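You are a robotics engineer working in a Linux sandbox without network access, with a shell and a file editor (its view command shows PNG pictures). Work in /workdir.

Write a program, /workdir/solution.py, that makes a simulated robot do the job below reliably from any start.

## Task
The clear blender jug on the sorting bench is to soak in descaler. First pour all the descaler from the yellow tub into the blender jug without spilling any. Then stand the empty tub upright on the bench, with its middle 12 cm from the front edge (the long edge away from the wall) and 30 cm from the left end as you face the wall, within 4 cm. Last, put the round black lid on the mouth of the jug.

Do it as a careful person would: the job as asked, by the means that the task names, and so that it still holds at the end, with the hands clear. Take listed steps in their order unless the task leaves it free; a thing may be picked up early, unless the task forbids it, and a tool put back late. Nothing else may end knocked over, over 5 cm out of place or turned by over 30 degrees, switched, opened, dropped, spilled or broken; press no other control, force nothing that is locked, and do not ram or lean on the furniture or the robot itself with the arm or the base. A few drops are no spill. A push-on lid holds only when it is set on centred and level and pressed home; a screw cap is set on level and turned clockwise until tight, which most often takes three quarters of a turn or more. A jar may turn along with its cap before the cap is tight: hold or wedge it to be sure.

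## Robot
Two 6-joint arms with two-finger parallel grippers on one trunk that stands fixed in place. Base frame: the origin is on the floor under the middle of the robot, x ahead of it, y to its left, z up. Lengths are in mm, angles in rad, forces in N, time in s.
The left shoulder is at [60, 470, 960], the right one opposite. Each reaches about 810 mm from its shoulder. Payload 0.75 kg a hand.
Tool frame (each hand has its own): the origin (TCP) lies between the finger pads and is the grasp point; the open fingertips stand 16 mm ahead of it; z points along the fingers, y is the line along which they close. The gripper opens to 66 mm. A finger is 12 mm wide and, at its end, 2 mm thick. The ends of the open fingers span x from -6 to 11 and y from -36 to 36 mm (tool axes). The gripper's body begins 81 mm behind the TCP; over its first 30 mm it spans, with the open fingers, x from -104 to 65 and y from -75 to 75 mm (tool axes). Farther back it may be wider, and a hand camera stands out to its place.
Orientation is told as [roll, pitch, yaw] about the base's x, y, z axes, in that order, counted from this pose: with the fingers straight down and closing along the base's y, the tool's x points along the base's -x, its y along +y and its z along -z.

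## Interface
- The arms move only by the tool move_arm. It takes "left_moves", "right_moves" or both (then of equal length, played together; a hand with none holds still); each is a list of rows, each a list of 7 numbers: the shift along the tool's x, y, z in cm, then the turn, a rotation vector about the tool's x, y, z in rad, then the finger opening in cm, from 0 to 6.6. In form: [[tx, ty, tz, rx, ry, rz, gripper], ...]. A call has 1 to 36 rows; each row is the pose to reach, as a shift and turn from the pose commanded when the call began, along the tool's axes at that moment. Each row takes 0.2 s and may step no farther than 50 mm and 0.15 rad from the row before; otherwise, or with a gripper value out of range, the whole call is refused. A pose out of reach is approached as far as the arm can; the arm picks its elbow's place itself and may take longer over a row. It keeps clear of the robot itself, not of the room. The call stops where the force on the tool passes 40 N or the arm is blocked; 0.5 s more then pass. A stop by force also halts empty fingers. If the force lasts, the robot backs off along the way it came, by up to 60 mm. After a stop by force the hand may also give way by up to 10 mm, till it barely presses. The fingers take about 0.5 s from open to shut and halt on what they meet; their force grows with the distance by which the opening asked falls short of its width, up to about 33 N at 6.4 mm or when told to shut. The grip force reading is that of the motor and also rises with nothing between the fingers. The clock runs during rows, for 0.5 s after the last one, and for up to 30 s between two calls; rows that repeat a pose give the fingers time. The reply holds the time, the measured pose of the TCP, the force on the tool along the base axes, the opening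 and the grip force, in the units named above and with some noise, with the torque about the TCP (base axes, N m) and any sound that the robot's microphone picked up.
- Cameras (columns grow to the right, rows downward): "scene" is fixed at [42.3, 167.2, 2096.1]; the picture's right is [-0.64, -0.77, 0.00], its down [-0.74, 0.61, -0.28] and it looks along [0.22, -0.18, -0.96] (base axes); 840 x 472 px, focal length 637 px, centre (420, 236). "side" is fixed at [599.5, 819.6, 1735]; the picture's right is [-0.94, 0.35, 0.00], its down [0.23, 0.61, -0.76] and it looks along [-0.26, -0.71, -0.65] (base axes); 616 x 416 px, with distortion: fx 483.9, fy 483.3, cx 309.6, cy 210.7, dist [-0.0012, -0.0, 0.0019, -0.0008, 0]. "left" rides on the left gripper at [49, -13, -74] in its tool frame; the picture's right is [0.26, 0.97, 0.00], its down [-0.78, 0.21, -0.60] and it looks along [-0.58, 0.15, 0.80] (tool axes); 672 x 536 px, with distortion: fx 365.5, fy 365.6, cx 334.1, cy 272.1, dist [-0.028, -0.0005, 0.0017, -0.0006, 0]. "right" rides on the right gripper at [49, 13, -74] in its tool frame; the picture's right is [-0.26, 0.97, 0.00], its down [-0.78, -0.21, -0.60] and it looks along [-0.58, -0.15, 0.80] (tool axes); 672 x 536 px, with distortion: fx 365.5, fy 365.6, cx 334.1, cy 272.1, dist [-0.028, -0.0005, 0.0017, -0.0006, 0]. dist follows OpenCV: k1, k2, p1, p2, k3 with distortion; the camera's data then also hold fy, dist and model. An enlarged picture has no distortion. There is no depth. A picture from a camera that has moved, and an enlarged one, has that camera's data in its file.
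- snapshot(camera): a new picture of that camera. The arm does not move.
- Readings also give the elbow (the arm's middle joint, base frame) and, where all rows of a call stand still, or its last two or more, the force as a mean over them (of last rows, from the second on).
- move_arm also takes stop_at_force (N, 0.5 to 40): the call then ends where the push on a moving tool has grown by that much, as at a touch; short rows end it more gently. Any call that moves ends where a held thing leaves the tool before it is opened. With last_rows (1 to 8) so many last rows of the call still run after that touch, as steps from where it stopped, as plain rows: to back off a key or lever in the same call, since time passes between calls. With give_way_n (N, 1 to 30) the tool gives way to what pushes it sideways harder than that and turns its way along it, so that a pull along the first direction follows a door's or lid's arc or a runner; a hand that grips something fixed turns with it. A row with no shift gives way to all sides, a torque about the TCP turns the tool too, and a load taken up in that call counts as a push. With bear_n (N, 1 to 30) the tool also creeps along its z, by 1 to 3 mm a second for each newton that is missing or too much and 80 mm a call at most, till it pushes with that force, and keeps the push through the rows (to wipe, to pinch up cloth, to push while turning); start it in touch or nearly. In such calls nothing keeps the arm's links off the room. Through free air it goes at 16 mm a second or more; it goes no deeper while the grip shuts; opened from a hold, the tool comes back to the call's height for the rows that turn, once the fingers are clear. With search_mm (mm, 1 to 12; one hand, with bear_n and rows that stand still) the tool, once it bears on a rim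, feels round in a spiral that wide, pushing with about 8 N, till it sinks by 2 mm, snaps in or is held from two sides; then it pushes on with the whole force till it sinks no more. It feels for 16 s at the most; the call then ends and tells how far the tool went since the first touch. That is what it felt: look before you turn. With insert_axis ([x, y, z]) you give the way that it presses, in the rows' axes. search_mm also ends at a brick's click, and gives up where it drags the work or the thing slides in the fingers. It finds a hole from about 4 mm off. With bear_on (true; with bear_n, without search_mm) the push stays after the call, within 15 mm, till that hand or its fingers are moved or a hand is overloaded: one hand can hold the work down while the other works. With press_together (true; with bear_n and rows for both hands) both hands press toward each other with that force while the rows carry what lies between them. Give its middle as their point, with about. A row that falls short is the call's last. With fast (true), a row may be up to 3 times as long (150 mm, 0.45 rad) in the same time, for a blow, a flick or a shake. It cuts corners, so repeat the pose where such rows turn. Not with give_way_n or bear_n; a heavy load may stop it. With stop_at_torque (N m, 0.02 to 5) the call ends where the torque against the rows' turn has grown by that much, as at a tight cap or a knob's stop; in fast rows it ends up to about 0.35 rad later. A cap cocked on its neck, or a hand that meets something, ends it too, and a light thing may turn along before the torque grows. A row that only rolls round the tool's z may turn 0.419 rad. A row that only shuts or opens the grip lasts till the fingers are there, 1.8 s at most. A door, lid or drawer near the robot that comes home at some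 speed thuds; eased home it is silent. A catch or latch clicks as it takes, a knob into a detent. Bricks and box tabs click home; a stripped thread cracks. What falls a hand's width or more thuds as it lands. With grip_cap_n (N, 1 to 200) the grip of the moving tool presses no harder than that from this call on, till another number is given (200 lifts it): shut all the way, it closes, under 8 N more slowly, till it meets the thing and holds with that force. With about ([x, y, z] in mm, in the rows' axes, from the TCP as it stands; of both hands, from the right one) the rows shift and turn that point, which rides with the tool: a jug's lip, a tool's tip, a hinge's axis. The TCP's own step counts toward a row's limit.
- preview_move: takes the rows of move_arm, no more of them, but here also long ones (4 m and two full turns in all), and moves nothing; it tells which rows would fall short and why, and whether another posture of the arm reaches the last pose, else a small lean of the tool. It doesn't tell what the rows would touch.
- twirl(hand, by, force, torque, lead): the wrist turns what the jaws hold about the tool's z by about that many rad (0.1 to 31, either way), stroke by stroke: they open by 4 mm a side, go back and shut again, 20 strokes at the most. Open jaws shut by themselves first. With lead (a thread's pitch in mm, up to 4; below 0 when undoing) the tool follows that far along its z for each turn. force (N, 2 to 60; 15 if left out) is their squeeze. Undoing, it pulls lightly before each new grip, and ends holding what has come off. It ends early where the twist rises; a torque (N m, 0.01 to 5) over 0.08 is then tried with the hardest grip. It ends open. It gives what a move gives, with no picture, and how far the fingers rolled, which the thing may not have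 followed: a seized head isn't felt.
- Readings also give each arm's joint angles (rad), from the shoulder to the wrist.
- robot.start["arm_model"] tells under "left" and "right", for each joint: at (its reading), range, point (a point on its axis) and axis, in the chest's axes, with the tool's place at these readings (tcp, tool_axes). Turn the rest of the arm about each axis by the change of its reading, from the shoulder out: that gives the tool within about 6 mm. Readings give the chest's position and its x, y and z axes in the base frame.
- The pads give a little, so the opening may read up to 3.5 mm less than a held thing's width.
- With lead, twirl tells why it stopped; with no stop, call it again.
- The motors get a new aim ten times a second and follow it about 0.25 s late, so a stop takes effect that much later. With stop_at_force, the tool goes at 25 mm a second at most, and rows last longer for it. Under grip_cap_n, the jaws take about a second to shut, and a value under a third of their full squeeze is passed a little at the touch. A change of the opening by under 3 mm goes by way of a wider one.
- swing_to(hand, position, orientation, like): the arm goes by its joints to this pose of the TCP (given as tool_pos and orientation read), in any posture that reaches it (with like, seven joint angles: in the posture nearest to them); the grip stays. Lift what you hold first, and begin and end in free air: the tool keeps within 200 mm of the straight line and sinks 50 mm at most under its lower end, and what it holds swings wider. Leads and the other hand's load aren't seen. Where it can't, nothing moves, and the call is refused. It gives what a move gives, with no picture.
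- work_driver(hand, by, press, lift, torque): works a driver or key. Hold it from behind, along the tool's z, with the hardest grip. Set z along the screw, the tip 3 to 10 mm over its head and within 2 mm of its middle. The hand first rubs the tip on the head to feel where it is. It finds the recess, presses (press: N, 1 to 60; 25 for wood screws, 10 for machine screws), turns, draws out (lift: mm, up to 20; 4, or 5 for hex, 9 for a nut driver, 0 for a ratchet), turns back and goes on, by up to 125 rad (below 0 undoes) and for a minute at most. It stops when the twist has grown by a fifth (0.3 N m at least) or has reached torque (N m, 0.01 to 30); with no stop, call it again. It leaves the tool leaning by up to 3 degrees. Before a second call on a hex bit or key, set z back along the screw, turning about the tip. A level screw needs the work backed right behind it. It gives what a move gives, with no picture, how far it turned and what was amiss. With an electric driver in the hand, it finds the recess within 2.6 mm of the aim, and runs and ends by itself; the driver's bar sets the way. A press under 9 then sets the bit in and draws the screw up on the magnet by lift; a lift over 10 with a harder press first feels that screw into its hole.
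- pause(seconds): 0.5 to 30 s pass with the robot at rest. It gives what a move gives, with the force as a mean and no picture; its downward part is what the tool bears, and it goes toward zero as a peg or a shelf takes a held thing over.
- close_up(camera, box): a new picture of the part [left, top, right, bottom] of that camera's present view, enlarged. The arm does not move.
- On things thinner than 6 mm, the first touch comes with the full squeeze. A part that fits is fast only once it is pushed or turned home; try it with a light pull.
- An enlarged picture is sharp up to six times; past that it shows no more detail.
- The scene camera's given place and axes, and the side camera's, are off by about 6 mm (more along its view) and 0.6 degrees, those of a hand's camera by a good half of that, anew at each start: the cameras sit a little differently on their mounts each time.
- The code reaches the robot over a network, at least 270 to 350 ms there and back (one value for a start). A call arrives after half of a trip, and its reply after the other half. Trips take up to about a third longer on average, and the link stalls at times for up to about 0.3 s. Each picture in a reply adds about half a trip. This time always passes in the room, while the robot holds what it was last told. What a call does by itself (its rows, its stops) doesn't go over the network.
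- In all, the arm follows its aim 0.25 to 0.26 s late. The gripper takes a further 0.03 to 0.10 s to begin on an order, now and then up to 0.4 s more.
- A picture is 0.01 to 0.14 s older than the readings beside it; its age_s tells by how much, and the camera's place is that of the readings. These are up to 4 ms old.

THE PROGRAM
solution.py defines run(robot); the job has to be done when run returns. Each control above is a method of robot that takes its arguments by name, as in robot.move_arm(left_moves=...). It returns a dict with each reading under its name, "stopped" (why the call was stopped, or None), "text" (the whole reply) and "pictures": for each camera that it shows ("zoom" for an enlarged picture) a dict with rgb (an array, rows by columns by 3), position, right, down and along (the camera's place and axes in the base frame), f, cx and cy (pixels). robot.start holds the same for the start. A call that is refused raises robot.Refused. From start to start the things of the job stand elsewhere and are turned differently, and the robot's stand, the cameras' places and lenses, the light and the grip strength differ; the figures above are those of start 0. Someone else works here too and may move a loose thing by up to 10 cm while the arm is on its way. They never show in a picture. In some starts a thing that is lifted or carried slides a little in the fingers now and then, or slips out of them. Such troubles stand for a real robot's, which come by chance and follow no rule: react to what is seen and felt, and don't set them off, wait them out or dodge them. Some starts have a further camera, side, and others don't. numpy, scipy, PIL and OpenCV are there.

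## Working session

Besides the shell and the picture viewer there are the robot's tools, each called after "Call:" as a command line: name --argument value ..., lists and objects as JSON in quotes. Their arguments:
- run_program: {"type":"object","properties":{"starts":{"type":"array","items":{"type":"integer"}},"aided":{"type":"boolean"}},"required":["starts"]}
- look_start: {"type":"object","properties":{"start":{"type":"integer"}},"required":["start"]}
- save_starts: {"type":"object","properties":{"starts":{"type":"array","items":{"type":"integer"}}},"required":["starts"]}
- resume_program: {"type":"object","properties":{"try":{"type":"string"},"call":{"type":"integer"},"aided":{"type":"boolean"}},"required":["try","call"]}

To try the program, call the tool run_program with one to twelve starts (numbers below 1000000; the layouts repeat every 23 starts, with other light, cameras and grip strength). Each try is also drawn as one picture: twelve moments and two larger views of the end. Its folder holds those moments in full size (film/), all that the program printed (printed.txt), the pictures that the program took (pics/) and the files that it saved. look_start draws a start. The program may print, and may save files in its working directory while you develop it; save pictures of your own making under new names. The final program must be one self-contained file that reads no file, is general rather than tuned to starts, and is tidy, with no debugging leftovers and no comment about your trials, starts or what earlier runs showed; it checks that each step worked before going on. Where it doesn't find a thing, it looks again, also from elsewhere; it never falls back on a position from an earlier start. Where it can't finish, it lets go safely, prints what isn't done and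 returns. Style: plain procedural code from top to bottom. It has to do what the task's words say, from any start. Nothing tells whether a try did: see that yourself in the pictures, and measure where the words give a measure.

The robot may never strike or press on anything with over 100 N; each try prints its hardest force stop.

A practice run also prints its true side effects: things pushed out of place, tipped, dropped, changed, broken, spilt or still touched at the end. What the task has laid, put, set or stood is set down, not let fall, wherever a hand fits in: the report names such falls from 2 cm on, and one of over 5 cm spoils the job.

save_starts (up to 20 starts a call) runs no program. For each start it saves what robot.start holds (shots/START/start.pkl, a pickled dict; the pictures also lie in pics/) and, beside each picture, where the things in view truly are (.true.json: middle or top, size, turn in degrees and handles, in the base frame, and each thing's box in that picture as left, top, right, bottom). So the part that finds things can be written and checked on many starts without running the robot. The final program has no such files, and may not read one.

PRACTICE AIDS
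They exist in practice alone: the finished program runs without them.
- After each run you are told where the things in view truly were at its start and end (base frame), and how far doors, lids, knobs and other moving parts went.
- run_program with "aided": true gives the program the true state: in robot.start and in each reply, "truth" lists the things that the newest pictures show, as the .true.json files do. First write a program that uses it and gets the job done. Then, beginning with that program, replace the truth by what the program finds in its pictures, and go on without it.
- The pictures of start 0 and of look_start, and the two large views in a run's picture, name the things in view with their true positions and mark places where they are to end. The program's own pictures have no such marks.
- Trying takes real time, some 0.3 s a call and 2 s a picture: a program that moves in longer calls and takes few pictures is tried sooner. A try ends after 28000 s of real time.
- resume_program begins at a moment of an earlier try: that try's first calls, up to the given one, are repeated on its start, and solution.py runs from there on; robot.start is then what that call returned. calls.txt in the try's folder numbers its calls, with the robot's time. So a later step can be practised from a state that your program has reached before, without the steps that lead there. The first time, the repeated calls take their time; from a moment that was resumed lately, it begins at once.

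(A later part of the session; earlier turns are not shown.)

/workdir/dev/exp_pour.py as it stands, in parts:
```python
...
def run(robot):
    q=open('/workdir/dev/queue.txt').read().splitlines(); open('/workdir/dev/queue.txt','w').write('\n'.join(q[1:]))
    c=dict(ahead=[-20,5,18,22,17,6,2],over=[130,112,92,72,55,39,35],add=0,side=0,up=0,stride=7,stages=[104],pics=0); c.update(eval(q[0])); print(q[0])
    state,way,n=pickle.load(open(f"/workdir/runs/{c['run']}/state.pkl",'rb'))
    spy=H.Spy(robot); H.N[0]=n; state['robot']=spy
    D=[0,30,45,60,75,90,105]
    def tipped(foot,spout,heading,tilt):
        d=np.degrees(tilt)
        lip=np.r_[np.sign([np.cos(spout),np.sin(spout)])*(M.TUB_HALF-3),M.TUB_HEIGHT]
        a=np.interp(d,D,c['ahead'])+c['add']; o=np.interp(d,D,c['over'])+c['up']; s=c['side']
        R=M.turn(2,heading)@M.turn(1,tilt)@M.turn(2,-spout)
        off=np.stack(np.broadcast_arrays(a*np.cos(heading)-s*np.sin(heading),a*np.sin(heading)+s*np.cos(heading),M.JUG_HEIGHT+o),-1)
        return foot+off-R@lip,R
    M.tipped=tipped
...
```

Call:
resume_program --try "024_start14" --call 36 --aided true

```text
start 14: the program ran to its end; ended at 121 s after 7 calls; force stops 0; side effects: cell bin tipped; cell bin is still touched; picture: runs/026_start14/film.png
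truly, at the start (base frame, mm): flat cell tub middle [368.0, -44.0, 900.0], turned 138.0 degrees; blender jug middle [315.0, 134.0, 963.0], turned -173.0 degrees; sorting bench top [480.0, -120.0, 860.0], turned -90.0 degrees; blender lid middle [582.0, 83.0, 879.0], turned 18.0 degrees; scrap scale tare button middle [269.0, -350.0, 924.0], slid to -0.0 (shut 0.0, open 2.0); scrap scale middle [373.0, -290.0, 990.0], turned -90.0 degrees; breaker board till switch middle [646.0, -255.0, 1235.0], turned to 44.0 degrees (shut 0.0, open 44.0); breaker board test switch middle [646.0, -205.0, 1235.0], turned to 44.0 degrees (shut 0.0, open 44.0)
truly, at the end (base frame, mm): flat cell tub middle [338.0, 181.0, 1180.0], turned 107.0 degrees; blender jug middle [315.0, 134.0, 963.0], turned -174.0 degrees; sorting bench top [480.0, -120.0, 860.0], turned -90.0 degrees; blender lid middle [582.0, 83.0, 879.0], turned 18.0 degrees; scrap scale tare button middle [269.0, -350.0, 924.0], slid to -0.0 (shut 0.0, open 2.0); scrap scale middle [373.0, -290.0, 990.0], turned -90.0 degrees; breaker board main switch middle [646.0, -5.0, 1235.0], turned to 44.0 degrees (shut 0.0, open 44.0); breaker board desk switch middle [646.0, -55.0, 1235.0], turned to 44.0 degrees (shut 0.0, open 44.0); ball bearing middle [533.0, 214.0, 864.0], turned -6.0 degrees; breaker board video switch middle [646.0, -105.0, 1235.0], turned to 44.0 degrees (shut 0.0, open 44.0); breaker board till switch middle [646.0, -255.0, 1235.0], turned to 44.0 degrees (shut 0.0, open 44.0); breaker board motors switch middle [646.0, -155.0, 1235.0], turned to 44.0 degrees (shut 0.0, open 44.0); breaker board test switch middle [646.0, -205.0, 1235.0], turned to 44.0 degrees (shut 0.0, open 44.0)
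truly, parts that move: scrap scale tare button slides from 0 (shut) to 2 (open) mm: -0 at the start, -0 to -0 on the way, -0 at the end; breaker board till switch turns from 0 (shut) to 44 (open) degrees: 44 at the start, 44 to 44 on the way, 44 at the end; breaker board test switch turns from 0 (shut) to 44 (open) degrees: 44 at the start, 44 to 44 on the way, 44 at the end; breaker board main switch turns from 0 (shut) to 44 (open) degrees: 44 at the start, 44 to 44 on the way, 44 at the end; breaker board desk switch turns from 0 (shut) to 44 (open) degrees: 44 at the start, 44 to 44 on the way, 44 at the end; breaker board video switch turns from 0 (shut) to 44 (open) degrees: 44 at the start, 44 to 44 on the way, 44 at the end; breaker board motors switch turns from 0 (shut) to 44 (open) degrees: 44 at the start, 44 to 44 on the way, 44 at the end
dict(run='024_start14',ahead=[-20,-10,0,0,0,0,0],add=30)
spout -112.0 headings [20. 20. 20. 20. 20. 20. 20.]
tilt 35 true 36 true lip (ahead,side,over) [ 22.4   0.7 106.1]
tilt 104 true 104 true lip (ahead,side,over) [35.2  3.  40.4]
```

Call:
resume_program --try "024_start14" --call 36 --aided true

```text
start 14: the program ran to its end; ended at 121 s after 7 calls; force stops 0; side effects: cell bin tipped; spilled 68 ml or g; spilled 68 ml, and the words allow no drop; cell bin is still touched; something was spilt; picture: runs/027_start14/film.png
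truly, at the start (base frame, mm): flat cell tub middle [368.0, -44.0, 900.0], turned 138.0 degrees; blender jug middle [315.0, 134.0, 963.0], turned -173.0 degrees; sorting bench top [480.0, -120.0, 860.0], turned -90.0 degrees; blender lid middle [582.0, 83.0, 879.0], turned 18.0 degrees; scrap scale tare button middle [269.0, -350.0, 924.0], slid to -0.0 (shut 0.0, open 2.0); scrap scale middle [373.0, -290.0, 990.0], turned -90.0 degrees; breaker board till switch middle [646.0, -255.0, 1235.0], turned to 44.0 degrees (shut 0.0, open 44.0); breaker board test switch middle [646.0, -205.0, 1235.0], turned to 44.0 degrees (shut 0.0, open 44.0)
truly, at the end (base frame, mm): flat cell tub middle [349.0, 185.0, 1181.0], turned 106.0 degrees; blender jug middle [315.0, 134.0, 963.0], turned -174.0 degrees; sorting bench top [480.0, -120.0, 860.0], turned -90.0 degrees; blender lid middle [582.0, 83.0, 879.0], turned 18.0 degrees; scrap scale tare button middle [269.0, -350.0, 924.0], slid to -0.0 (shut 0.0, open 2.0); scrap scale middle [373.0, -290.0, 990.0], turned -90.0 degrees; breaker board main switch middle [646.0, -5.0, 1235.0], turned to 44.0 degrees (shut 0.0, open 44.0); breaker board desk switch middle [646.0, -55.0, 1235.0], turned to 44.0 degrees (shut 0.0, open 44.0); ball bearing middle [533.0, 214.0, 864.0], turned -6.0 degrees; breaker board video switch middle [646.0, -105.0, 1235.0], turned to 44.0 degrees (shut 0.0, open 44.0); breaker board till switch middle [646.0, -255.0, 1235.0], turned to 44.0 degrees (shut 0.0, open 44.0); breaker board motors switch middle [646.0, -155.0, 1235.0], turned to 44.0 degrees (shut 0.0, open 44.0); breaker board test switch middle [646.0, -205.0, 1235.0], turned to 44.0 degrees (shut 0.0, open 44.0)
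truly, parts that move: scrap scale tare button slides from 0 (shut) to 2 (open) mm: -0 at the start, -0 to -0 on the way, -0 at the end; breaker board till switch turns from 0 (shut) to 44 (open) degrees: 44 at the start, 44 to 44 on the way, 44 at the end; breaker board test switch turns from 0 (shut) to 44 (open) degrees: 44 at the start, 44 to 44 on the way, 44 at the end; breaker board main switch turns from 0 (shut) to 44 (open) degrees: 44 at the start, 44 to 44 on the way, 44 at the end; breaker board desk switch turns from 0 (shut) to 44 (open) degrees: 44 at the start, 44 to 44 on the way, 44 at the end; breaker board video switch turns from 0 (shut) to 44 (open) degrees: 44 at the start, 44 to 44 on the way, 44 at the end; breaker board motors switch turns from 0 (shut) to 44 (open) degrees: 44 at the start, 44 to 44 on the way, 44 at the end
dict(run='024_start14',ahead=[-20,-10,0,0,0,0,0],add=42)
spout -112.0 headings [20. 20. 20. 20. 20. 20. 20.]
tilt 35 true 36 true lip (ahead,side,over) [ 33.8  -0.1 107. ]
tilt 104 true 103 true lip (ahead,side,over) [47.2  2.4 41.8]
```

Call:
resume_program --try "024_start14" --call 36 --aided true

```text
start 14: the program ran to its end; ended at 121 s after 7 calls; force stops 0; side effects: cell bin tipped; spilled 3 ml or g; spilled 3 ml, and the words allow no drop; cell bin is still touched; something was spilt; picture: runs/028_start14/film.png
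truly, at the start (base frame, mm): flat cell tub middle [368.0, -44.0, 900.0], turned 138.0 degrees; blender jug middle [315.0, 134.0, 963.0], turned -173.0 degrees; sorting bench top [480.0, -120.0, 860.0], turned -90.0 degrees; blender lid middle [582.0, 83.0, 879.0], turned 18.0 degrees; scrap scale tare button middle [269.0, -350.0, 924.0], slid to -0.0 (shut 0.0, open 2.0); scrap scale middle [373.0, -290.0, 990.0], turned -90.0 degrees; breaker board till switch middle [646.0, -255.0, 1235.0], turned to 44.0 degrees (shut 0.0, open 44.0); breaker board test switch middle [646.0, -205.0, 1235.0], turned to 44.0 degrees (shut 0.0, open 44.0)
truly, at the end (base frame, mm): flat cell tub middle [282.0, 159.0, 1181.0], turned 107.0 degrees; blender jug middle [315.0, 134.0, 963.0], turned -174.0 degrees; sorting bench top [480.0, -120.0, 860.0], turned -90.0 degrees; blender lid middle [582.0, 83.0, 879.0], turned 18.0 degrees; scrap scale tare button middle [269.0, -350.0, 924.0], slid to -0.0 (shut 0.0, open 2.0); scrap scale middle [373.0, -290.0, 990.0], turned -90.0 degrees; breaker board main switch middle [646.0, -5.0, 1235.0], turned to 44.0 degrees (shut 0.0, open 44.0); breaker board desk switch middle [646.0, -55.0, 1235.0], turned to 44.0 degrees (shut 0.0, open 44.0); breaker board till switch middle [646.0, -255.0, 1235.0], turned to 44.0 degrees (shut 0.0, open 44.0); ball bearing middle [533.0, 214.0, 864.0], turned -6.0 degrees; breaker board video switch middle [646.0, -105.0, 1235.0], turned to 44.0 degrees (shut 0.0, open 44.0); breaker board test switch middle [646.0, -205.0, 1235.0], turned to 44.0 degrees (shut 0.0, open 44.0); breaker board motors switch middle [646.0, -155.0, 1235.0], turned to 44.0 degrees (shut 0.0, open 44.0)
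truly, parts that move: scrap scale tare button slides from 0 (shut) to 2 (open) mm: -0 at the start, -0 to -0 on the way, -0 at the end; breaker board till switch turns from 0 (shut) to 44 (open) degrees: 44 at the start, 44 to 44 on the way, 44 at the end; breaker board test switch turns from 0 (shut) to 44 (open) degrees: 44 at the start, 44 to 44 on the way, 44 at the end; breaker board main switch turns from 0 (shut) to 44 (open) degrees: 44 at the start, 44 to 44 on the way, 44 at the end; breaker board desk switch turns from 0 (shut) to 44 (open) degrees: 44 at the start, 44 to 44 on the way, 44 at the end; breaker board video switch turns from 0 (shut) to 44 (open) degrees: 44 at the start, 44 to 44 on the way, 44 at the end; breaker board motors switch turns from 0 (shut) to 44 (open) degrees: 44 at the start, 44 to 44 on the way, 44 at the end
dict(run='024_start14',ahead=[0,0,0,0,0,0,0],add=-30)
spout -112.0 headings [20. 20. 20. 20. 20. 20. 20.]
tilt 35 true 36 true lip (ahead,side,over) [-26.1  -1.1 105.8]
tilt 104 true 104 true lip (ahead,side,over) [-23.4   0.7  42.8]
```

Call:
resume_program --try "024_start14" --call 36 --aided true

```text
start 14: the program ran to its end; ended at 122 s after 7 calls; force stops 0; side effects: cell bin tipped; spilled 4 ml or g; spilled 4 ml, and the words allow no drop; cell bin is still touched; something was spilt; picture: runs/029_start14/film.png
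truly, at the start (base frame, mm): flat cell tub middle [368.0, -44.0, 900.0], turned 138.0 degrees; blender jug middle [315.0, 134.0, 963.0], turned -173.0 degrees; sorting bench top [480.0, -120.0, 860.0], turned -90.0 degrees; blender lid middle [582.0, 83.0, 879.0], turned 18.0 degrees; scrap scale tare button middle [269.0, -350.0, 924.0], slid to -0.0 (shut 0.0, open 2.0); scrap scale middle [373.0, -290.0, 990.0], turned -90.0 degrees; breaker board till switch middle [646.0, -255.0, 1235.0], turned to 44.0 degrees (shut 0.0, open 44.0); breaker board test switch middle [646.0, -205.0, 1235.0], turned to 44.0 degrees (shut 0.0, open 44.0)
truly, at the end (base frame, mm): flat cell tub middle [263.0, 152.0, 1182.0], turned 107.0 degrees; blender jug middle [315.0, 134.0, 963.0], turned -174.0 degrees; sorting bench top [480.0, -120.0, 860.0], turned -90.0 degrees; blender lid middle [582.0, 83.0, 879.0], turned 18.0 degrees; scrap scale tare button middle [269.0, -350.0, 924.0], slid to -0.0 (shut 0.0, open 2.0); scrap scale middle [373.0, -290.0, 990.0], turned -90.0 degrees; breaker board main switch middle [646.0, -5.0, 1235.0], turned to 44.0 degrees (shut 0.0, open 44.0); breaker board desk switch middle [646.0, -55.0, 1235.0], turned to 44.0 degrees (shut 0.0, open 44.0); breaker board till switch middle [646.0, -255.0, 1235.0], turned to 44.0 degrees (shut 0.0, open 44.0); breaker board video switch middle [646.0, -105.0, 1235.0], turned to 44.0 degrees (shut 0.0, open 44.0); ball bearing middle [533.0, 214.0, 864.0], turned -6.0 degrees; breaker board test switch middle [646.0, -205.0, 1235.0], turned to 44.0 degrees (shut 0.0, open 44.0)
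truly, parts that move: scrap scale tare button slides from 0 (shut) to 2 (open) mm: -0 at the start, -0 to -0 on the way, -0 at the end; breaker board till switch turns from 0 (shut) to 44 (open) degrees: 44 at the start, 44 to 44 on the way, 44 at the end; breaker board test switch turns from 0 (shut) to 44 (open) degrees: 44 at the start, 44 to 44 on the way, 44 at the end; breaker board main switch turns from 0 (shut) to 44 (open) degrees: 44 at the start, 44 to 44 on the way, 44 at the end; breaker board desk switch turns from 0 (shut) to 44 (open) degrees: 44 at the start, 44 to 44 on the way, 44 at the end; breaker board video switch turns from 0 (shut) to 44 (open) degrees: 44 at the start, 44 to 44 on the way, 44 at the end
dict(run='024_start14',ahead=[0,0,0,0,0,0,0],add=-50)
spout -112.0 headings [20. 20. 20. 20. 20. 20. 20.]
tilt 34 true 35 true lip (ahead,side,over) [-46.9   0.1 105. ]
tilt 104 true 104 true lip (ahead,side,over) [-44.5  -0.5  43.8]
```

```bash
cd /workdir; ls runs/028_start14/film runs/028_start14/pics | tr '\n' ' '; python3 - <<'EOF'
from PIL import Image
import glob
for r in ('027','028','029'):
    f=sorted(glob.glob(f'/workdir/runs/{r}_start14/film/*'))
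    print(Image.open(f[-1]).size, Image.open(f'/workdir/runs/{r}_start14/film.png').size)
EOF
```

```text
runs/028_start14/film: 00_95s.png 01_95s.png 02_99s.png 03_99s.png 04_105s.png 05_105s.png 06_111s.png 07_111s.png 08_117s.png 09_117s.png 10_121s.png 11_121s.png  runs/028_start14/pics: 049_scene.json 049_scene.png 055_scene.json 055_scene.png (640, 400) (1280, 1000)
(640, 400) (1280, 1000)
(640, 400) (1280, 1000)
```

View /workdir/runs/028_start14/film.png

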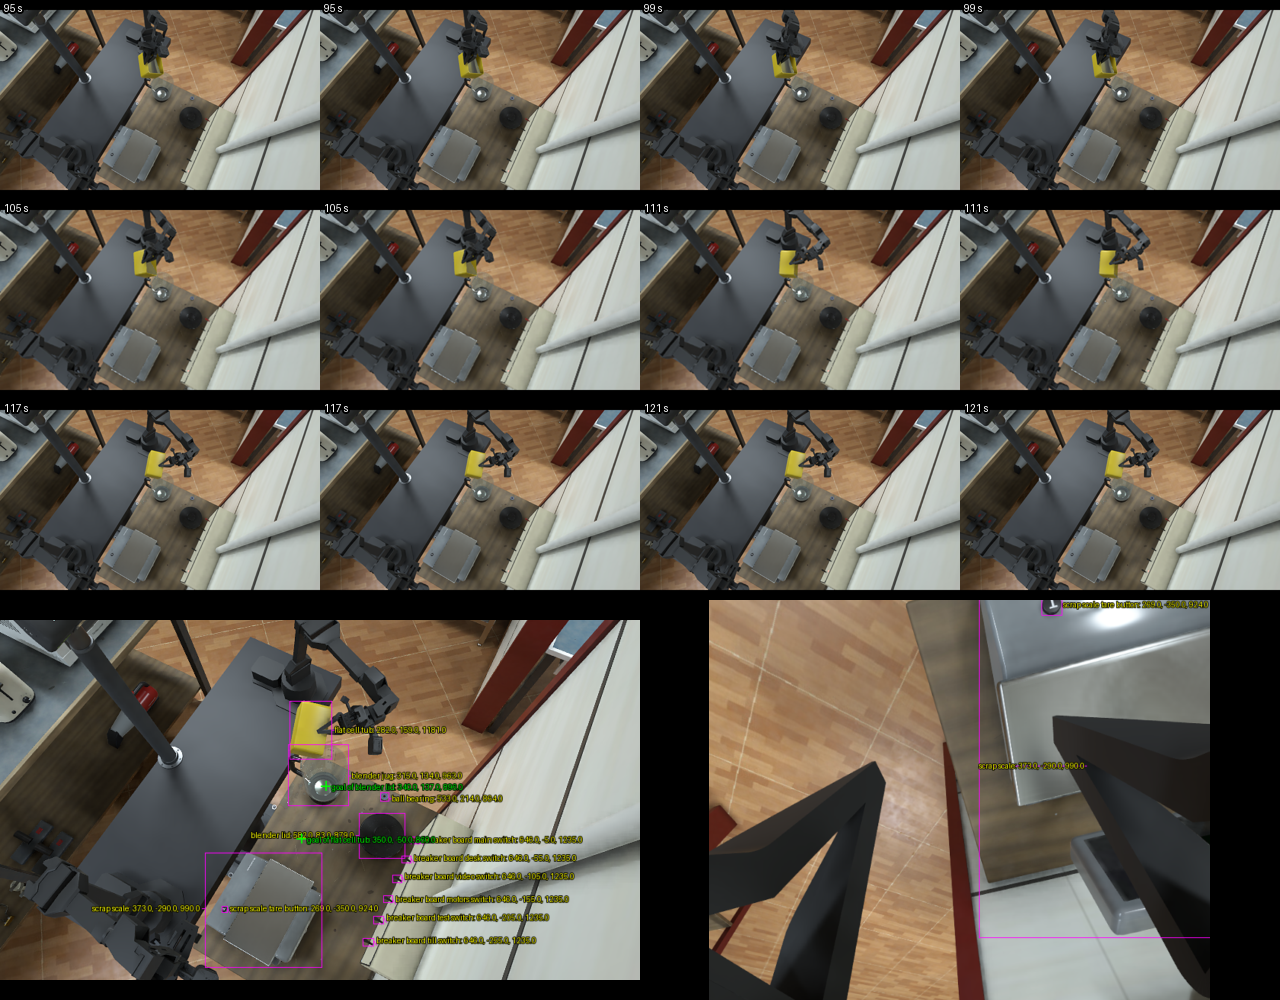

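```bash
cd /workdir; python3 - <<'EOF'
from PIL import Image
a=[Image.open(f'/workdir/runs/025_start14/side{k}.png') for k in (0,1)]
print(a[0].size)
w,h=a[0].size
im=Image.new('RGB',(1400,800))
for k in (0,1): im.paste(a[k].crop((int(.3*w),int(.25*h),int(.75*w),int(h))).resize((700,790),Image.LANCZOS),(700*k,0))
im.save('/workdir/out/m1.png')
EOF
```

```text
(616, 417)
```

View /workdir/out/m1.png

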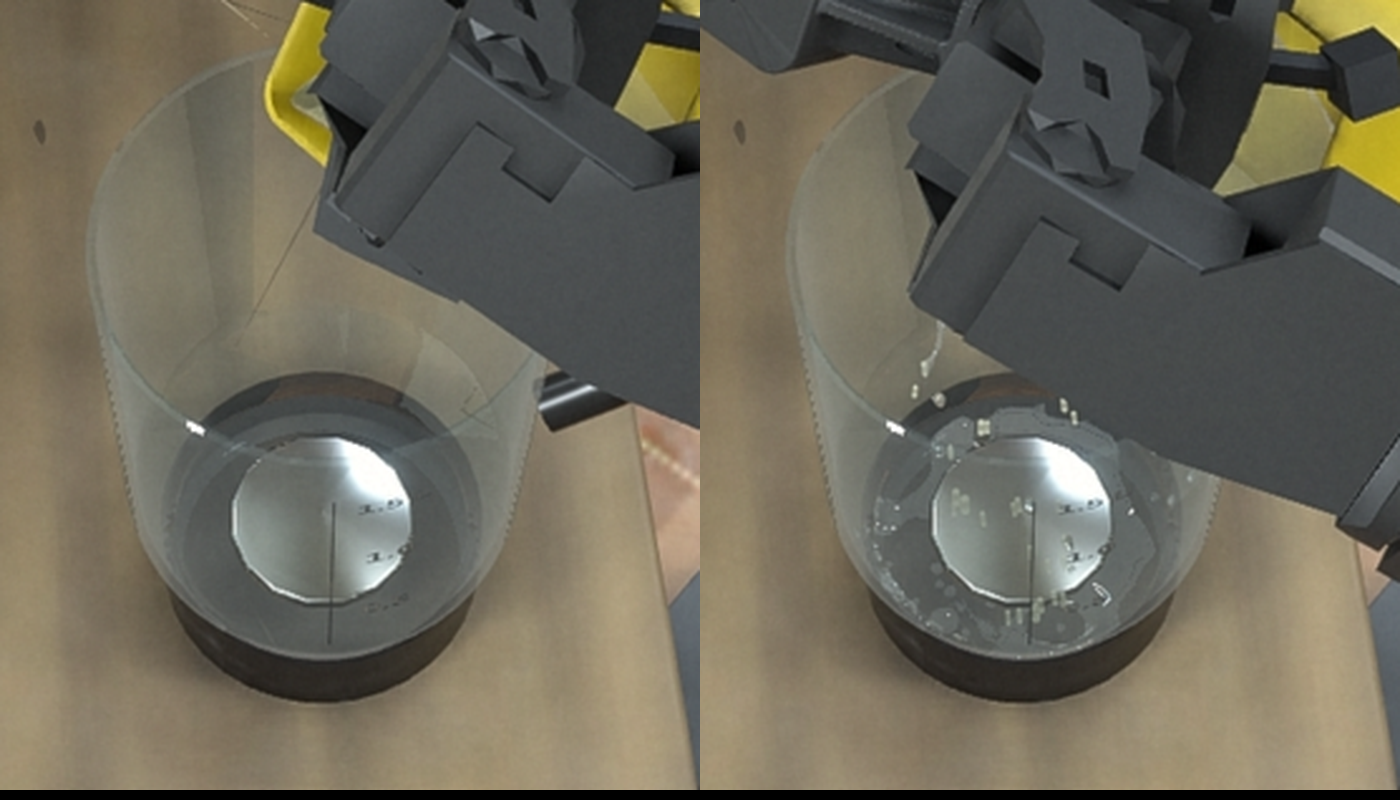

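```bash
cd /workdir; cat > dev/queue.txt <<'EOF'
dict(run='024_start14',ahead=[0,0,0,0,0,0,0],add=-2)
dict(run='024_start14',ahead=[0,0,0,0,0,0,0],add=-14)
dict(run='024_start14',ahead=[-20,5,18,18,-30,-30,-30])
dict(run='024_start14',ahead=[-20,5,12,14,12,6,2],side=28)
dict(run='024_start14',ahead=[-20,5,12,14,12,6,2],side=-28)
EOF
```

```text
(no output)
```

Call:
resume_program --try "024_start14" --call 36 --aided true

```text
start 14: the program ran to its end; ended at 121 s after 7 calls; force stops 0; side effects: cell bin tipped; cell bin is still touched; picture: runs/030_start14/film.png
truly, at the start (base frame, mm): flat cell tub middle [368.0, -44.0, 900.0], turned 138.0 degrees; blender jug middle [315.0, 134.0, 963.0], turned -173.0 degrees; sorting bench top [480.0, -120.0, 860.0], turned -90.0 degrees; blender lid middle [582.0, 83.0, 879.0], turned 18.0 degrees; scrap scale tare button middle [269.0, -350.0, 924.0], slid to -0.0 (shut 0.0, open 2.0); scrap scale middle [373.0, -290.0, 990.0], turned -90.0 degrees; breaker board till switch middle [646.0, -255.0, 1235.0], turned to 44.0 degrees (shut 0.0, open 44.0); breaker board test switch middle [646.0, -205.0, 1235.0], turned to 44.0 degrees (shut 0.0, open 44.0)
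truly, at the end (base frame, mm): flat cell tub middle [308.0, 170.0, 1180.0], turned 106.0 degrees; blender jug middle [315.0, 134.0, 963.0], turned -174.0 degrees; sorting bench top [480.0, -120.0, 860.0], turned -90.0 degrees; blender lid middle [582.0, 83.0, 879.0], turned 18.0 degrees; scrap scale tare button middle [269.0, -350.0, 924.0], slid to -0.0 (shut 0.0, open 2.0); scrap scale middle [373.0, -290.0, 990.0], turned -90.0 degrees; breaker board main switch middle [646.0, -5.0, 1235.0], turned to 44.0 degrees (shut 0.0, open 44.0); breaker board desk switch middle [646.0, -55.0, 1235.0], turned to 44.0 degrees (shut 0.0, open 44.0); ball bearing middle [533.0, 214.0, 864.0], turned -6.0 degrees; breaker board video switch middle [646.0, -105.0, 1235.0], turned to 44.0 degrees (shut 0.0, open 44.0); breaker board till switch middle [646.0, -255.0, 1235.0], turned to 44.0 degrees (shut 0.0, open 44.0); breaker board motors switch middle [646.0, -155.0, 1235.0], turned to 44.0 degrees (shut 0.0, open 44.0); breaker board test switch middle [646.0, -205.0, 1235.0], turned to 44.0 degrees (shut 0.0, open 44.0)
truly, parts that move: scrap scale tare button slides from 0 (shut) to 2 (open) mm: -0 at the start, -0 to -0 on the way, -0 at the end; breaker board till switch turns from 0 (shut) to 44 (open) degrees: 44 at the start, 44 to 44 on the way, 44 at the end; breaker board test switch turns from 0 (shut) to 44 (open) degrees: 44 at the start, 44 to 44 on the way, 44 at the end; breaker board main switch turns from 0 (shut) to 44 (open) degrees: 44 at the start, 44 to 44 on the way, 44 at the end; breaker board desk switch turns from 0 (shut) to 44 (open) degrees: 44 at the start, 44 to 44 on the way, 44 at the end; breaker board video switch turns from 0 (shut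) to 44 (open) degrees: 44 at the start, 44 to 44 on the way, 44 at the end; breaker board motors switch turns from 0 (shut) to 44 (open) degrees: 44 at the start, 44 to 44 on the way, 44 at the end
dict(run='024_start14',ahead=[0,0,0,0,0,0,0],add=-2)
spout -112.0 headings [20. 20. 20. 20. 20. 20. 20.]
tilt 35 true 36 true lip (ahead,side,over) [  0.4  -1.2 104.5]
tilt 104 true 104 true lip (ahead,side,over) [ 3.7  1.1 41.6]
```

Call:
resume_program --try "024_start14" --call 36 --aided true

```text
start 14: the program ran to its end; ended at 121 s after 7 calls; force stops 0; side effects: cell bin tipped; spilled 2 ml, and the words allow no drop; cell bin is still touched; picture: runs/031_start14/film.png
truly, at the start (base frame, mm): flat cell tub middle [368.0, -44.0, 900.0], turned 138.0 degrees; blender jug middle [315.0, 134.0, 963.0], turned -173.0 degrees; sorting bench top [480.0, -120.0, 860.0], turned -90.0 degrees; blender lid middle [582.0, 83.0, 879.0], turned 18.0 degrees; scrap scale tare button middle [269.0, -350.0, 924.0], slid to -0.0 (shut 0.0, open 2.0); scrap scale middle [373.0, -290.0, 990.0], turned -90.0 degrees; breaker board till switch middle [646.0, -255.0, 1235.0], turned to 44.0 degrees (shut 0.0, open 44.0); breaker board test switch middle [646.0, -205.0, 1235.0], turned to 44.0 degrees (shut 0.0, open 44.0)
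truly, at the end (base frame, mm): flat cell tub middle [297.0, 165.0, 1182.0], turned 106.0 degrees; blender jug middle [315.0, 134.0, 963.0], turned -174.0 degrees; sorting bench top [480.0, -120.0, 860.0], turned -90.0 degrees; blender lid middle [582.0, 83.0, 879.0], turned 18.0 degrees; scrap scale tare button middle [269.0, -350.0, 924.0], slid to -0.0 (shut 0.0, open 2.0); scrap scale middle [373.0, -290.0, 990.0], turned -90.0 degrees; breaker board main switch middle [646.0, -5.0, 1235.0], turned to 44.0 degrees (shut 0.0, open 44.0); breaker board desk switch middle [646.0, -55.0, 1235.0], turned to 44.0 degrees (shut 0.0, open 44.0); breaker board video switch middle [646.0, -105.0, 1235.0], turned to 44.0 degrees (shut 0.0, open 44.0); ball bearing middle [533.0, 214.0, 864.0], turned -6.0 degrees; breaker board till switch middle [646.0, -255.0, 1235.0], turned to 44.0 degrees (shut 0.0, open 44.0); breaker board test switch middle [646.0, -205.0, 1235.0], turned to 44.0 degrees (shut 0.0, open 44.0); breaker board motors switch middle [646.0, -155.0, 1235.0], turned to 44.0 degrees (shut 0.0, open 44.0)
truly, parts that move: scrap scale tare button slides from 0 (shut) to 2 (open) mm: -0 at the start, -0 to -0 on the way, -0 at the end; breaker board till switch turns from 0 (shut) to 44 (open) degrees: 44 at the start, 44 to 44 on the way, 44 at the end; breaker board test switch turns from 0 (shut) to 44 (open) degrees: 44 at the start, 44 to 44 on the way, 44 at the end; breaker board main switch turns from 0 (shut) to 44 (open) degrees: 44 at the start, 44 to 44 on the way, 44 at the end; breaker board desk switch turns from 0 (shut) to 44 (open) degrees: 44 at the start, 44 to 44 on the way, 44 at the end; breaker board video switch turns from 0 (shut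) to 44 (open) degrees: 44 at the start, 44 to 44 on the way, 44 at the end; breaker board motors switch turns from 0 (shut) to 44 (open) degrees: 44 at the start, 44 to 44 on the way, 44 at the end
dict(run='024_start14',ahead=[0,0,0,0,0,0,0],add=-14)
spout -112.0 headings [20. 20. 20. 20. 20. 20. 20.]
tilt 35 true 36 true lip (ahead,side,over) [-11.6  -2.2 104.6]
tilt 104 true 104 true lip (ahead,side,over) [-8.3 -0.  43.8]
```

Call:
resume_program --try "024_start14" --call 36 --aided true

```text
start 14: the program ran to its end; ended at 122 s after 8 calls; force stops 0; side effects: cell bin tipped; cell bin is still touched; picture: runs/032_start14/film.png
truly, at the start (base frame, mm): flat cell tub middle [368.0, -44.0, 900.0], turned 138.0 degrees; blender jug middle [315.0, 134.0, 963.0], turned -173.0 degrees; sorting bench top [480.0, -120.0, 860.0], turned -90.0 degrees; blender lid middle [582.0, 83.0, 879.0], turned 18.0 degrees; scrap scale tare button middle [269.0, -350.0, 924.0], slid to -0.0 (shut 0.0, open 2.0); scrap scale middle [373.0, -290.0, 990.0], turned -90.0 degrees; breaker board till switch middle [646.0, -255.0, 1235.0], turned to 44.0 degrees (shut 0.0, open 44.0); breaker board test switch middle [646.0, -205.0, 1235.0], turned to 44.0 degrees (shut 0.0, open 44.0)
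truly, at the end (base frame, mm): flat cell tub middle [283.0, 160.0, 1182.0], turned 107.0 degrees; blender jug middle [315.0, 134.0, 963.0], turned -174.0 degrees; sorting bench top [480.0, -120.0, 860.0], turned -90.0 degrees; blender lid middle [582.0, 83.0, 879.0], turned 18.0 degrees; scrap scale tare button middle [269.0, -350.0, 924.0], slid to -0.0 (shut 0.0, open 2.0); scrap scale middle [373.0, -290.0, 990.0], turned -90.0 degrees; breaker board main switch middle [646.0, -5.0, 1235.0], turned to 44.0 degrees (shut 0.0, open 44.0); breaker board desk switch middle [646.0, -55.0, 1235.0], turned to 44.0 degrees (shut 0.0, open 44.0); breaker board till switch middle [646.0, -255.0, 1235.0], turned to 44.0 degrees (shut 0.0, open 44.0); breaker board video switch middle [646.0, -105.0, 1235.0], turned to 44.0 degrees (shut 0.0, open 44.0); ball bearing middle [533.0, 214.0, 864.0], turned -6.0 degrees; breaker board test switch middle [646.0, -205.0, 1235.0], turned to 44.0 degrees (shut 0.0, open 44.0); breaker board motors switch middle [646.0, -155.0, 1235.0], turned to 44.0 degrees (shut 0.0, open 44.0)
truly, parts that move: scrap scale tare button slides from 0 (shut) to 2 (open) mm: -0 at the start, -0 to -0 on the way, -0 at the end; breaker board till switch turns from 0 (shut) to 44 (open) degrees: 44 at the start, 44 to 44 on the way, 44 at the end; breaker board test switch turns from 0 (shut) to 44 (open) degrees: 44 at the start, 44 to 44 on the way, 44 at the end; breaker board main switch turns from 0 (shut) to 44 (open) degrees: 44 at the start, 44 to 44 on the way, 44 at the end; breaker board desk switch turns from 0 (shut) to 44 (open) degrees: 44 at the start, 44 to 44 on the way, 44 at the end; breaker board video switch turns from 0 (shut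) to 44 (open) degrees: 44 at the start, 44 to 44 on the way, 44 at the end; breaker board motors switch turns from 0 (shut) to 44 (open) degrees: 44 at the start, 44 to 44 on the way, 44 at the end
dict(run='024_start14',ahead=[-20,5,18,18,-30,-30,-30])
spout -112.0 headings [20. 20. 20. 20. 20. 20. 20.]
tilt 35 true 36 true lip (ahead,side,over) [  9.1   2.1 106.4]
tilt 104 true 104 true lip (ahead,side,over) [-22.3   1.1  43.9]
```

Call:
resume_program --try "024_start14" --call 36 --aided true

```text
start 14: the program ran to its end; ended at 121 s after 7 calls; force stops 0; side effects: cell bin tipped; cell bin is still touched; picture: runs/033_start14/film.png
truly, at the start (base frame, mm): flat cell tub middle [368.0, -44.0, 900.0], turned 138.0 degrees; blender jug middle [315.0, 134.0, 963.0], turned -173.0 degrees; sorting bench top [480.0, -120.0, 860.0], turned -90.0 degrees; blender lid middle [582.0, 83.0, 879.0], turned 18.0 degrees; scrap scale tare button middle [269.0, -350.0, 924.0], slid to -0.0 (shut 0.0, open 2.0); scrap scale middle [373.0, -290.0, 990.0], turned -90.0 degrees; breaker board till switch middle [646.0, -255.0, 1235.0], turned to 44.0 degrees (shut 0.0, open 44.0); breaker board test switch middle [646.0, -205.0, 1235.0], turned to 44.0 degrees (shut 0.0, open 44.0)
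truly, at the end (base frame, mm): flat cell tub middle [302.0, 197.0, 1182.0], turned 107.0 degrees; blender jug middle [315.0, 134.0, 963.0], turned -174.0 degrees; sorting bench top [480.0, -120.0, 860.0], turned -90.0 degrees; blender lid middle [582.0, 83.0, 879.0], turned 18.0 degrees; scrap scale tare button middle [269.0, -350.0, 924.0], slid to -0.0 (shut 0.0, open 2.0); scrap scale middle [373.0, -290.0, 990.0], turned -90.0 degrees; breaker board main switch middle [646.0, -5.0, 1235.0], turned to 44.0 degrees (shut 0.0, open 44.0); breaker board desk switch middle [646.0, -55.0, 1235.0], turned to 44.0 degrees (shut 0.0, open 44.0); ball bearing middle [533.0, 214.0, 864.0], turned -6.0 degrees; breaker board till switch middle [646.0, -255.0, 1235.0], turned to 44.0 degrees (shut 0.0, open 44.0); breaker board video switch middle [646.0, -105.0, 1235.0], turned to 44.0 degrees (shut 0.0, open 44.0); breaker board test switch middle [646.0, -205.0, 1235.0], turned to 44.0 degrees (shut 0.0, open 44.0)
truly, parts that move: scrap scale tare button slides from 0 (shut) to 2 (open) mm: -0 at the start, -0 to -0 on the way, -0 at the end; breaker board till switch turns from 0 (shut) to 44 (open) degrees: 44 at the start, 44 to 44 on the way, 44 at the end; breaker board test switch turns from 0 (shut) to 44 (open) degrees: 44 at the start, 44 to 44 on the way, 44 at the end; breaker board main switch turns from 0 (shut) to 44 (open) degrees: 44 at the start, 44 to 44 on the way, 44 at the end; breaker board desk switch turns from 0 (shut) to 44 (open) degrees: 44 at the start, 44 to 44 on the way, 44 at the end; breaker board video switch turns from 0 (shut) to 44 (open) degrees: 44 at the start, 44 to 44 on the way, 44 at the end
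dict(run='024_start14',ahead=[-20,5,12,14,12,6,2],side=28)
spout -112.0 headings [20. 20. 20. 20. 20. 20. 20.]
tilt 35 true 36 true lip (ahead,side,over) [  7.3  26.4 105.6]
tilt 104 true 104 true lip (ahead,side,over) [ 7.8 29.5 42.7]
```

Call:
resume_program --try "024_start14" --call 36 --aided true

```text
start 14: the program ran to its end; ended at 121 s after 7 calls; force stops 0; side effects: cell bin tipped; cell bin is still touched; picture: runs/034_start14/film.png
truly, at the start (base frame, mm): flat cell tub middle [368.0, -44.0, 900.0], turned 138.0 degrees; blender jug middle [315.0, 134.0, 963.0], turned -173.0 degrees; sorting bench top [480.0, -120.0, 860.0], turned -90.0 degrees; blender lid middle [582.0, 83.0, 879.0], turned 18.0 degrees; scrap scale tare button middle [269.0, -350.0, 924.0], slid to -0.0 (shut 0.0, open 2.0); scrap scale middle [373.0, -290.0, 990.0], turned -90.0 degrees; breaker board till switch middle [646.0, -255.0, 1235.0], turned to 44.0 degrees (shut 0.0, open 44.0); breaker board test switch middle [646.0, -205.0, 1235.0], turned to 44.0 degrees (shut 0.0, open 44.0)
truly, at the end (base frame, mm): flat cell tub middle [321.0, 144.0, 1181.0], turned 107.0 degrees; blender jug middle [315.0, 134.0, 963.0], turned -173.0 degrees; sorting bench top [480.0, -120.0, 860.0], turned -90.0 degrees; blender lid middle [582.0, 83.0, 879.0], turned 18.0 degrees; scrap scale tare button middle [269.0, -350.0, 924.0], slid to -0.0 (shut 0.0, open 2.0); scrap scale middle [373.0, -290.0, 990.0], turned -90.0 degrees; breaker board main switch middle [646.0, -5.0, 1235.0], turned to 44.0 degrees (shut 0.0, open 44.0); breaker board desk switch middle [646.0, -55.0, 1235.0], turned to 44.0 degrees (shut 0.0, open 44.0);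 breaker board video switch middle [646.0, -105.0, 1235.0], turned to 44.0 degrees (shut 0.0, open 44.0); ball bearing middle [533.0, 214.0, 864.0], turned -6.0 degrees; breaker board motors switch middle [646.0, -155.0, 1235.0], turned to 44.0 degrees (shut 0.0, open 44.0); breaker board till switch middle [646.0, -255.0, 1235.0], turned to 44.0 degrees (shut 0.0, open 44.0); breaker board test switch middle [646.0, -205.0, 1235.0], turned to 44.0 degrees (shut 0.0, open 44.0)
truly, parts that move: scrap scale tare button slides from 0 (shut) to 2 (open) mm: -0 at the start, -0 to -0 on the way, -0 at the end; breaker board till switch turns from 0 (shut) to 44 (open) degrees: 44 at the start, 44 to 44 on the way, 44 at the end; breaker board test switch turns from 0 (shut) to 44 (open) degrees: 44 at the start, 44 to 44 on the way, 44 at the end; breaker board main switch turns from 0 (shut) to 44 (open) degrees: 44 at the start, 44 to 44 on the way, 44 at the end; breaker board desk switch turns from 0 (shut) to 44 (open) degrees: 44 at the start, 44 to 44 on the way, 44 at the end; breaker board video switch turns from 0 (shut) to 44 (open) degrees: 44 at the start, 44 to 44 on the way, 44 at the end; breaker board motors switch turns from 0 (shut) to 44 (open) degrees: 44 at the start, 44 to 44 on the way, 44 at the end
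dict(run='024_start14',ahead=[-20,5,12,14,12,6,2],side=-28)
spout -112.0 headings [20. 20. 20. 20. 20. 20. 20.]
tilt 35 true 36 true lip (ahead,side,over) [ 10.8 -28.4 109. ]
tilt 104 true 103 true lip (ahead,side,over) [  7.9 -27.4  42.9]
```

```bash
cd /workdir; sed -i "s/    D=\[0,30,45,60,75,90,105\]/    D=[0,30,45,60,75,90,105]; A=c.get('A',D)/; s/a=np.interp(d,D,c\['ahead'\])/a=np.interp(d,A,c['ahead'])/" dev/exp_pour.py; cat > dev/queue.txt <<'EOF'
dict(run='024_start14',A=[30,45,59,65,105],ahead=[5,18,18,-20,-20],stages=[58,66,74,82,104])
dict(run='024_start14',A=[30,45,67,73,105],ahead=[5,18,18,-20,-20],stages=[58,66,74,82,104])
dict(run='024_start14',ahead=[-20,-10,0,0,0,0,0],add=42,stages=[56,68,82,104],stride=3.5)
EOF
```

```text
(no output)
```

Call:
resume_program --try "024_start14" --call 36 --aided true

```text
start 14: the program ran to its end; ended at 126 s after 14 calls; force stops 0; side effects: cell bin tipped; cell bin is still touched; picture: runs/035_start14/film.png
truly, at the start (base frame, mm): flat cell tub middle [368.0, -44.0, 900.0], turned 138.0 degrees; blender jug middle [315.0, 134.0, 963.0], turned -173.0 degrees; sorting bench top [480.0, -120.0, 860.0], turned -90.0 degrees; blender lid middle [582.0, 83.0, 879.0], turned 18.0 degrees; scrap scale tare button middle [269.0, -350.0, 924.0], slid to -0.0 (shut 0.0, open 2.0); scrap scale middle [373.0, -290.0, 990.0], turned -90.0 degrees; breaker board till switch middle [646.0, -255.0, 1235.0], turned to 44.0 degrees (shut 0.0, open 44.0); breaker board test switch middle [646.0, -205.0, 1235.0], turned to 44.0 degrees (shut 0.0, open 44.0)
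truly, at the end (base frame, mm): flat cell tub middle [291.0, 163.0, 1180.0], turned 106.0 degrees; blender jug middle [315.0, 134.0, 963.0], turned -174.0 degrees; sorting bench top [480.0, -120.0, 860.0], turned -90.0 degrees; blender lid middle [582.0, 83.0, 879.0], turned 18.0 degrees; scrap scale tare button middle [269.0, -350.0, 924.0], slid to -0.0 (shut 0.0, open 2.0); scrap scale middle [373.0, -290.0, 990.0], turned -90.0 degrees; breaker board main switch middle [646.0, -5.0, 1235.0], turned to 44.0 degrees (shut 0.0, open 44.0); breaker board desk switch middle [646.0, -55.0, 1235.0], turned to 44.0 degrees (shut 0.0, open 44.0); ball bearing middle [533.0, 214.0, 864.0], turned -6.0 degrees; breaker board video switch middle [646.0, -105.0, 1235.0], turned to 44.0 degrees (shut 0.0, open 44.0); breaker board till switch middle [646.0, -255.0, 1235.0], turned to 44.0 degrees (shut 0.0, open 44.0); breaker board test switch middle [646.0, -205.0, 1235.0], turned to 44.0 degrees (shut 0.0, open 44.0); breaker board motors switch middle [646.0, -155.0, 1235.0], turned to 44.0 degrees (shut 0.0, open 44.0)
truly, parts that move: scrap scale tare button slides from 0 (shut) to 2 (open) mm: -0 at the start, -0 to -0 on the way, -0 at the end; breaker board till switch turns from 0 (shut) to 44 (open) degrees: 44 at the start, 44 to 44 on the way, 44 at the end; breaker board test switch turns from 0 (shut) to 44 (open) degrees: 44 at the start, 44 to 44 on the way, 44 at the end; breaker board main switch turns from 0 (shut) to 44 (open) degrees: 44 at the start, 44 to 44 on the way, 44 at the end; breaker board desk switch turns from 0 (shut) to 44 (open) degrees: 44 at the start, 44 to 44 on the way, 44 at the end; breaker board video switch turns from 0 (shut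) to 44 (open) degrees: 44 at the start, 44 to 44 on the way, 44 at the end; breaker board motors switch turns from 0 (shut) to 44 (open) degrees: 44 at the start, 44 to 44 on the way, 44 at the end
dict(run='024_start14',A=[30,45,59,65,105],ahead=[5,18,18,-20,-20],stages=[58,66,74,82,104])
spout -112.0 headings [20. 20. 20. 20. 20. 20. 20.]
tilt 35 true 36 true lip (ahead,side,over) [  9.5   3.2 106.2]
tilt 57 true 58 true lip (ahead,side,over) [19.4 -0.5 85. ]
tilt 66 true 67 true lip (ahead,side,over) [-16.3   0.1  67.1]
tilt 74 true 75 true lip (ahead,side,over) [-19.9   1.   63.6]
tilt 82 true 82 true lip (ahead,side,over) [-14.5   0.6  54.8]
tilt 104 true 104 true lip (ahead,side,over) [-14.9   1.8  40.2]
```

Call:
resume_program --try "024_start14" --call 36 --aided true

```text
start 14: the program ran to its end; ended at 126 s after 14 calls; force stops 0; side effects: cell bin tipped; cell bin is still touched; picture: runs/036_start14/film.png
truly, at the start (base frame, mm): flat cell tub middle [368.0, -44.0, 900.0], turned 138.0 degrees; blender jug middle [315.0, 134.0, 963.0], turned -173.0 degrees; sorting bench top [480.0, -120.0, 860.0], turned -90.0 degrees; blender lid middle [582.0, 83.0, 879.0], turned 18.0 degrees; scrap scale tare button middle [269.0, -350.0, 924.0], slid to -0.0 (shut 0.0, open 2.0); scrap scale middle [373.0, -290.0, 990.0], turned -90.0 degrees; breaker board till switch middle [646.0, -255.0, 1235.0], turned to 44.0 degrees (shut 0.0, open 44.0); breaker board test switch middle [646.0, -205.0, 1235.0], turned to 44.0 degrees (shut 0.0, open 44.0)
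truly, at the end (base frame, mm): flat cell tub middle [291.0, 162.0, 1182.0], turned 106.0 degrees; blender jug middle [315.0, 134.0, 963.0], turned -174.0 degrees; sorting bench top [480.0, -120.0, 860.0], turned -90.0 degrees; blender lid middle [582.0, 83.0, 879.0], turned 18.0 degrees; scrap scale tare button middle [269.0, -350.0, 924.0], slid to -0.0 (shut 0.0, open 2.0); scrap scale middle [373.0, -290.0, 990.0], turned -90.0 degrees; breaker board main switch middle [646.0, -5.0, 1235.0], turned to 44.0 degrees (shut 0.0, open 44.0); breaker board desk switch middle [646.0, -55.0, 1235.0], turned to 44.0 degrees (shut 0.0, open 44.0); breaker board video switch middle [646.0, -105.0, 1235.0], turned to 44.0 degrees (shut 0.0, open 44.0); ball bearing middle [533.0, 214.0, 864.0], turned -6.0 degrees; breaker board till switch middle [646.0, -255.0, 1235.0], turned to 44.0 degrees (shut 0.0, open 44.0); breaker board test switch middle [646.0, -205.0, 1235.0], turned to 44.0 degrees (shut 0.0, open 44.0); breaker board motors switch middle [646.0, -155.0, 1235.0], turned to 44.0 degrees (shut 0.0, open 44.0)
truly, parts that move: scrap scale tare button slides from 0 (shut) to 2 (open) mm: -0 at the start, -0 to -0 on the way, -0 at the end; breaker board till switch turns from 0 (shut) to 44 (open) degrees: 44 at the start, 44 to 44 on the way, 44 at the end; breaker board test switch turns from 0 (shut) to 44 (open) degrees: 44 at the start, 44 to 44 on the way, 44 at the end; breaker board main switch turns from 0 (shut) to 44 (open) degrees: 44 at the start, 44 to 44 on the way, 44 at the end; breaker board desk switch turns from 0 (shut) to 44 (open) degrees: 44 at the start, 44 to 44 on the way, 44 at the end; breaker board video switch turns from 0 (shut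) to 44 (open) degrees: 44 at the start, 44 to 44 on the way, 44 at the end; breaker board motors switch turns from 0 (shut) to 44 (open) degrees: 44 at the start, 44 to 44 on the way, 44 at the end
dict(run='024_start14',A=[30,45,67,73,105],ahead=[5,18,18,-20,-20],stages=[58,66,74,82,104])
spout -112.0 headings [20. 20. 20. 20. 20. 20. 20.]
tilt 35 true 36 true lip (ahead,side,over) [  9.5   3.2 106.2]
tilt 57 true 58 true lip (ahead,side,over) [19.7 -0.5 87.5]
tilt 66 true 67 true lip (ahead,side,over) [21.1  1.8 66.5]
tilt 74 true 75 true lip (ahead,side,over) [-16.   -0.1  60.5]
tilt 82 true 82 true lip (ahead,side,over) [-17.5   1.5  55.8]
tilt 104 true 104 true lip (ahead,side,over) [-14.7   0.3  43.7]
```

Call:
resume_program --try "024_start14" --call 36 --aided true

```text
start 14: the program ran to its end; ended at 139 s after 13 calls; force stops 0; side effects: cell bin tipped; spilled 8 ml or g; spilled 8 ml, and the words allow no drop; cell bin is still touched; something was spilt; picture: runs/037_start14/film.png
truly, at the start (base frame, mm): flat cell tub middle [368.0, -44.0, 900.0], turned 138.0 degrees; blender jug middle [315.0, 134.0, 963.0], turned -173.0 degrees; sorting bench top [480.0, -120.0, 860.0], turned -90.0 degrees; blender lid middle [582.0, 83.0, 879.0], turned 18.0 degrees; scrap scale tare button middle [269.0, -350.0, 924.0], slid to -0.0 (shut 0.0, open 2.0); scrap scale middle [373.0, -290.0, 990.0], turned -90.0 degrees; breaker board till switch middle [646.0, -255.0, 1235.0], turned to 44.0 degrees (shut 0.0, open 44.0); breaker board test switch middle [646.0, -205.0, 1235.0], turned to 44.0 degrees (shut 0.0, open 44.0)
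truly, at the end (base frame, mm): flat cell tub middle [348.0, 185.0, 1180.0], turned 106.0 degrees; blender jug middle [315.0, 134.0, 963.0], turned -174.0 degrees; sorting bench top [480.0, -120.0, 860.0], turned -90.0 degrees; blender lid middle [582.0, 83.0, 879.0], turned 18.0 degrees; scrap scale tare button middle [269.0, -350.0, 924.0], slid to -0.0 (shut 0.0, open 2.0); scrap scale middle [373.0, -290.0, 990.0], turned -90.0 degrees; breaker board main switch middle [646.0, -5.0, 1235.0], turned to 44.0 degrees (shut 0.0, open 44.0); breaker board desk switch middle [646.0, -55.0, 1235.0], turned to 44.0 degrees (shut 0.0, open 44.0); ball bearing middle [533.0, 214.0, 864.0], turned -6.0 degrees; breaker board video switch middle [646.0, -105.0, 1235.0], turned to 44.0 degrees (shut 0.0, open 44.0); breaker board till switch middle [646.0, -255.0, 1235.0], turned to 44.0 degrees (shut 0.0, open 44.0); breaker board motors switch middle [646.0, -155.0, 1235.0], turned to 44.0 degrees (shut 0.0, open 44.0); breaker board test switch middle [646.0, -205.0, 1235.0], turned to 44.0 degrees (shut 0.0, open 44.0)
truly, parts that move: scrap scale tare button slides from 0 (shut) to 2 (open) mm: -0 at the start, -0 to -0 on the way, -0 at the end; breaker board till switch turns from 0 (shut) to 44 (open) degrees: 44 at the start, 44 to 44 on the way, 44 at the end; breaker board test switch turns from 0 (shut) to 44 (open) degrees: 44 at the start, 44 to 44 on the way, 44 at the end; breaker board main switch turns from 0 (shut) to 44 (open) degrees: 44 at the start, 44 to 44 on the way, 44 at the end; breaker board desk switch turns from 0 (shut) to 44 (open) degrees: 44 at the start, 44 to 44 on the way, 44 at the end; breaker board video switch turns from 0 (shut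) to 44 (open) degrees: 44 at the start, 44 to 44 on the way, 44 at the end; breaker board motors switch turns from 0 (shut) to 44 (open) degrees: 44 at the start, 44 to 44 on the way, 44 at the end
dict(run='024_start14',ahead=[-20,-10,0,0,0,0,0],add=42,stages=[56,68,82,104],stride=3.5)
spout -112.0 headings [20. 20. 20. 20. 20. 20. 20.]
tilt 35 true 36 true lip (ahead,side,over) [ 33.8  -0.2 107.1]
tilt 56 true 57 true lip (ahead,side,over) [44.1  0.4 83.6]
tilt 68 true 68 true lip (ahead,side,over) [45.4  0.9 68.4]
tilt 82 true 82 true lip (ahead,side,over) [44.6  1.  54.3]
tilt 104 true 104 true lip (ahead,side,over) [46.4  2.9 40.3]
```

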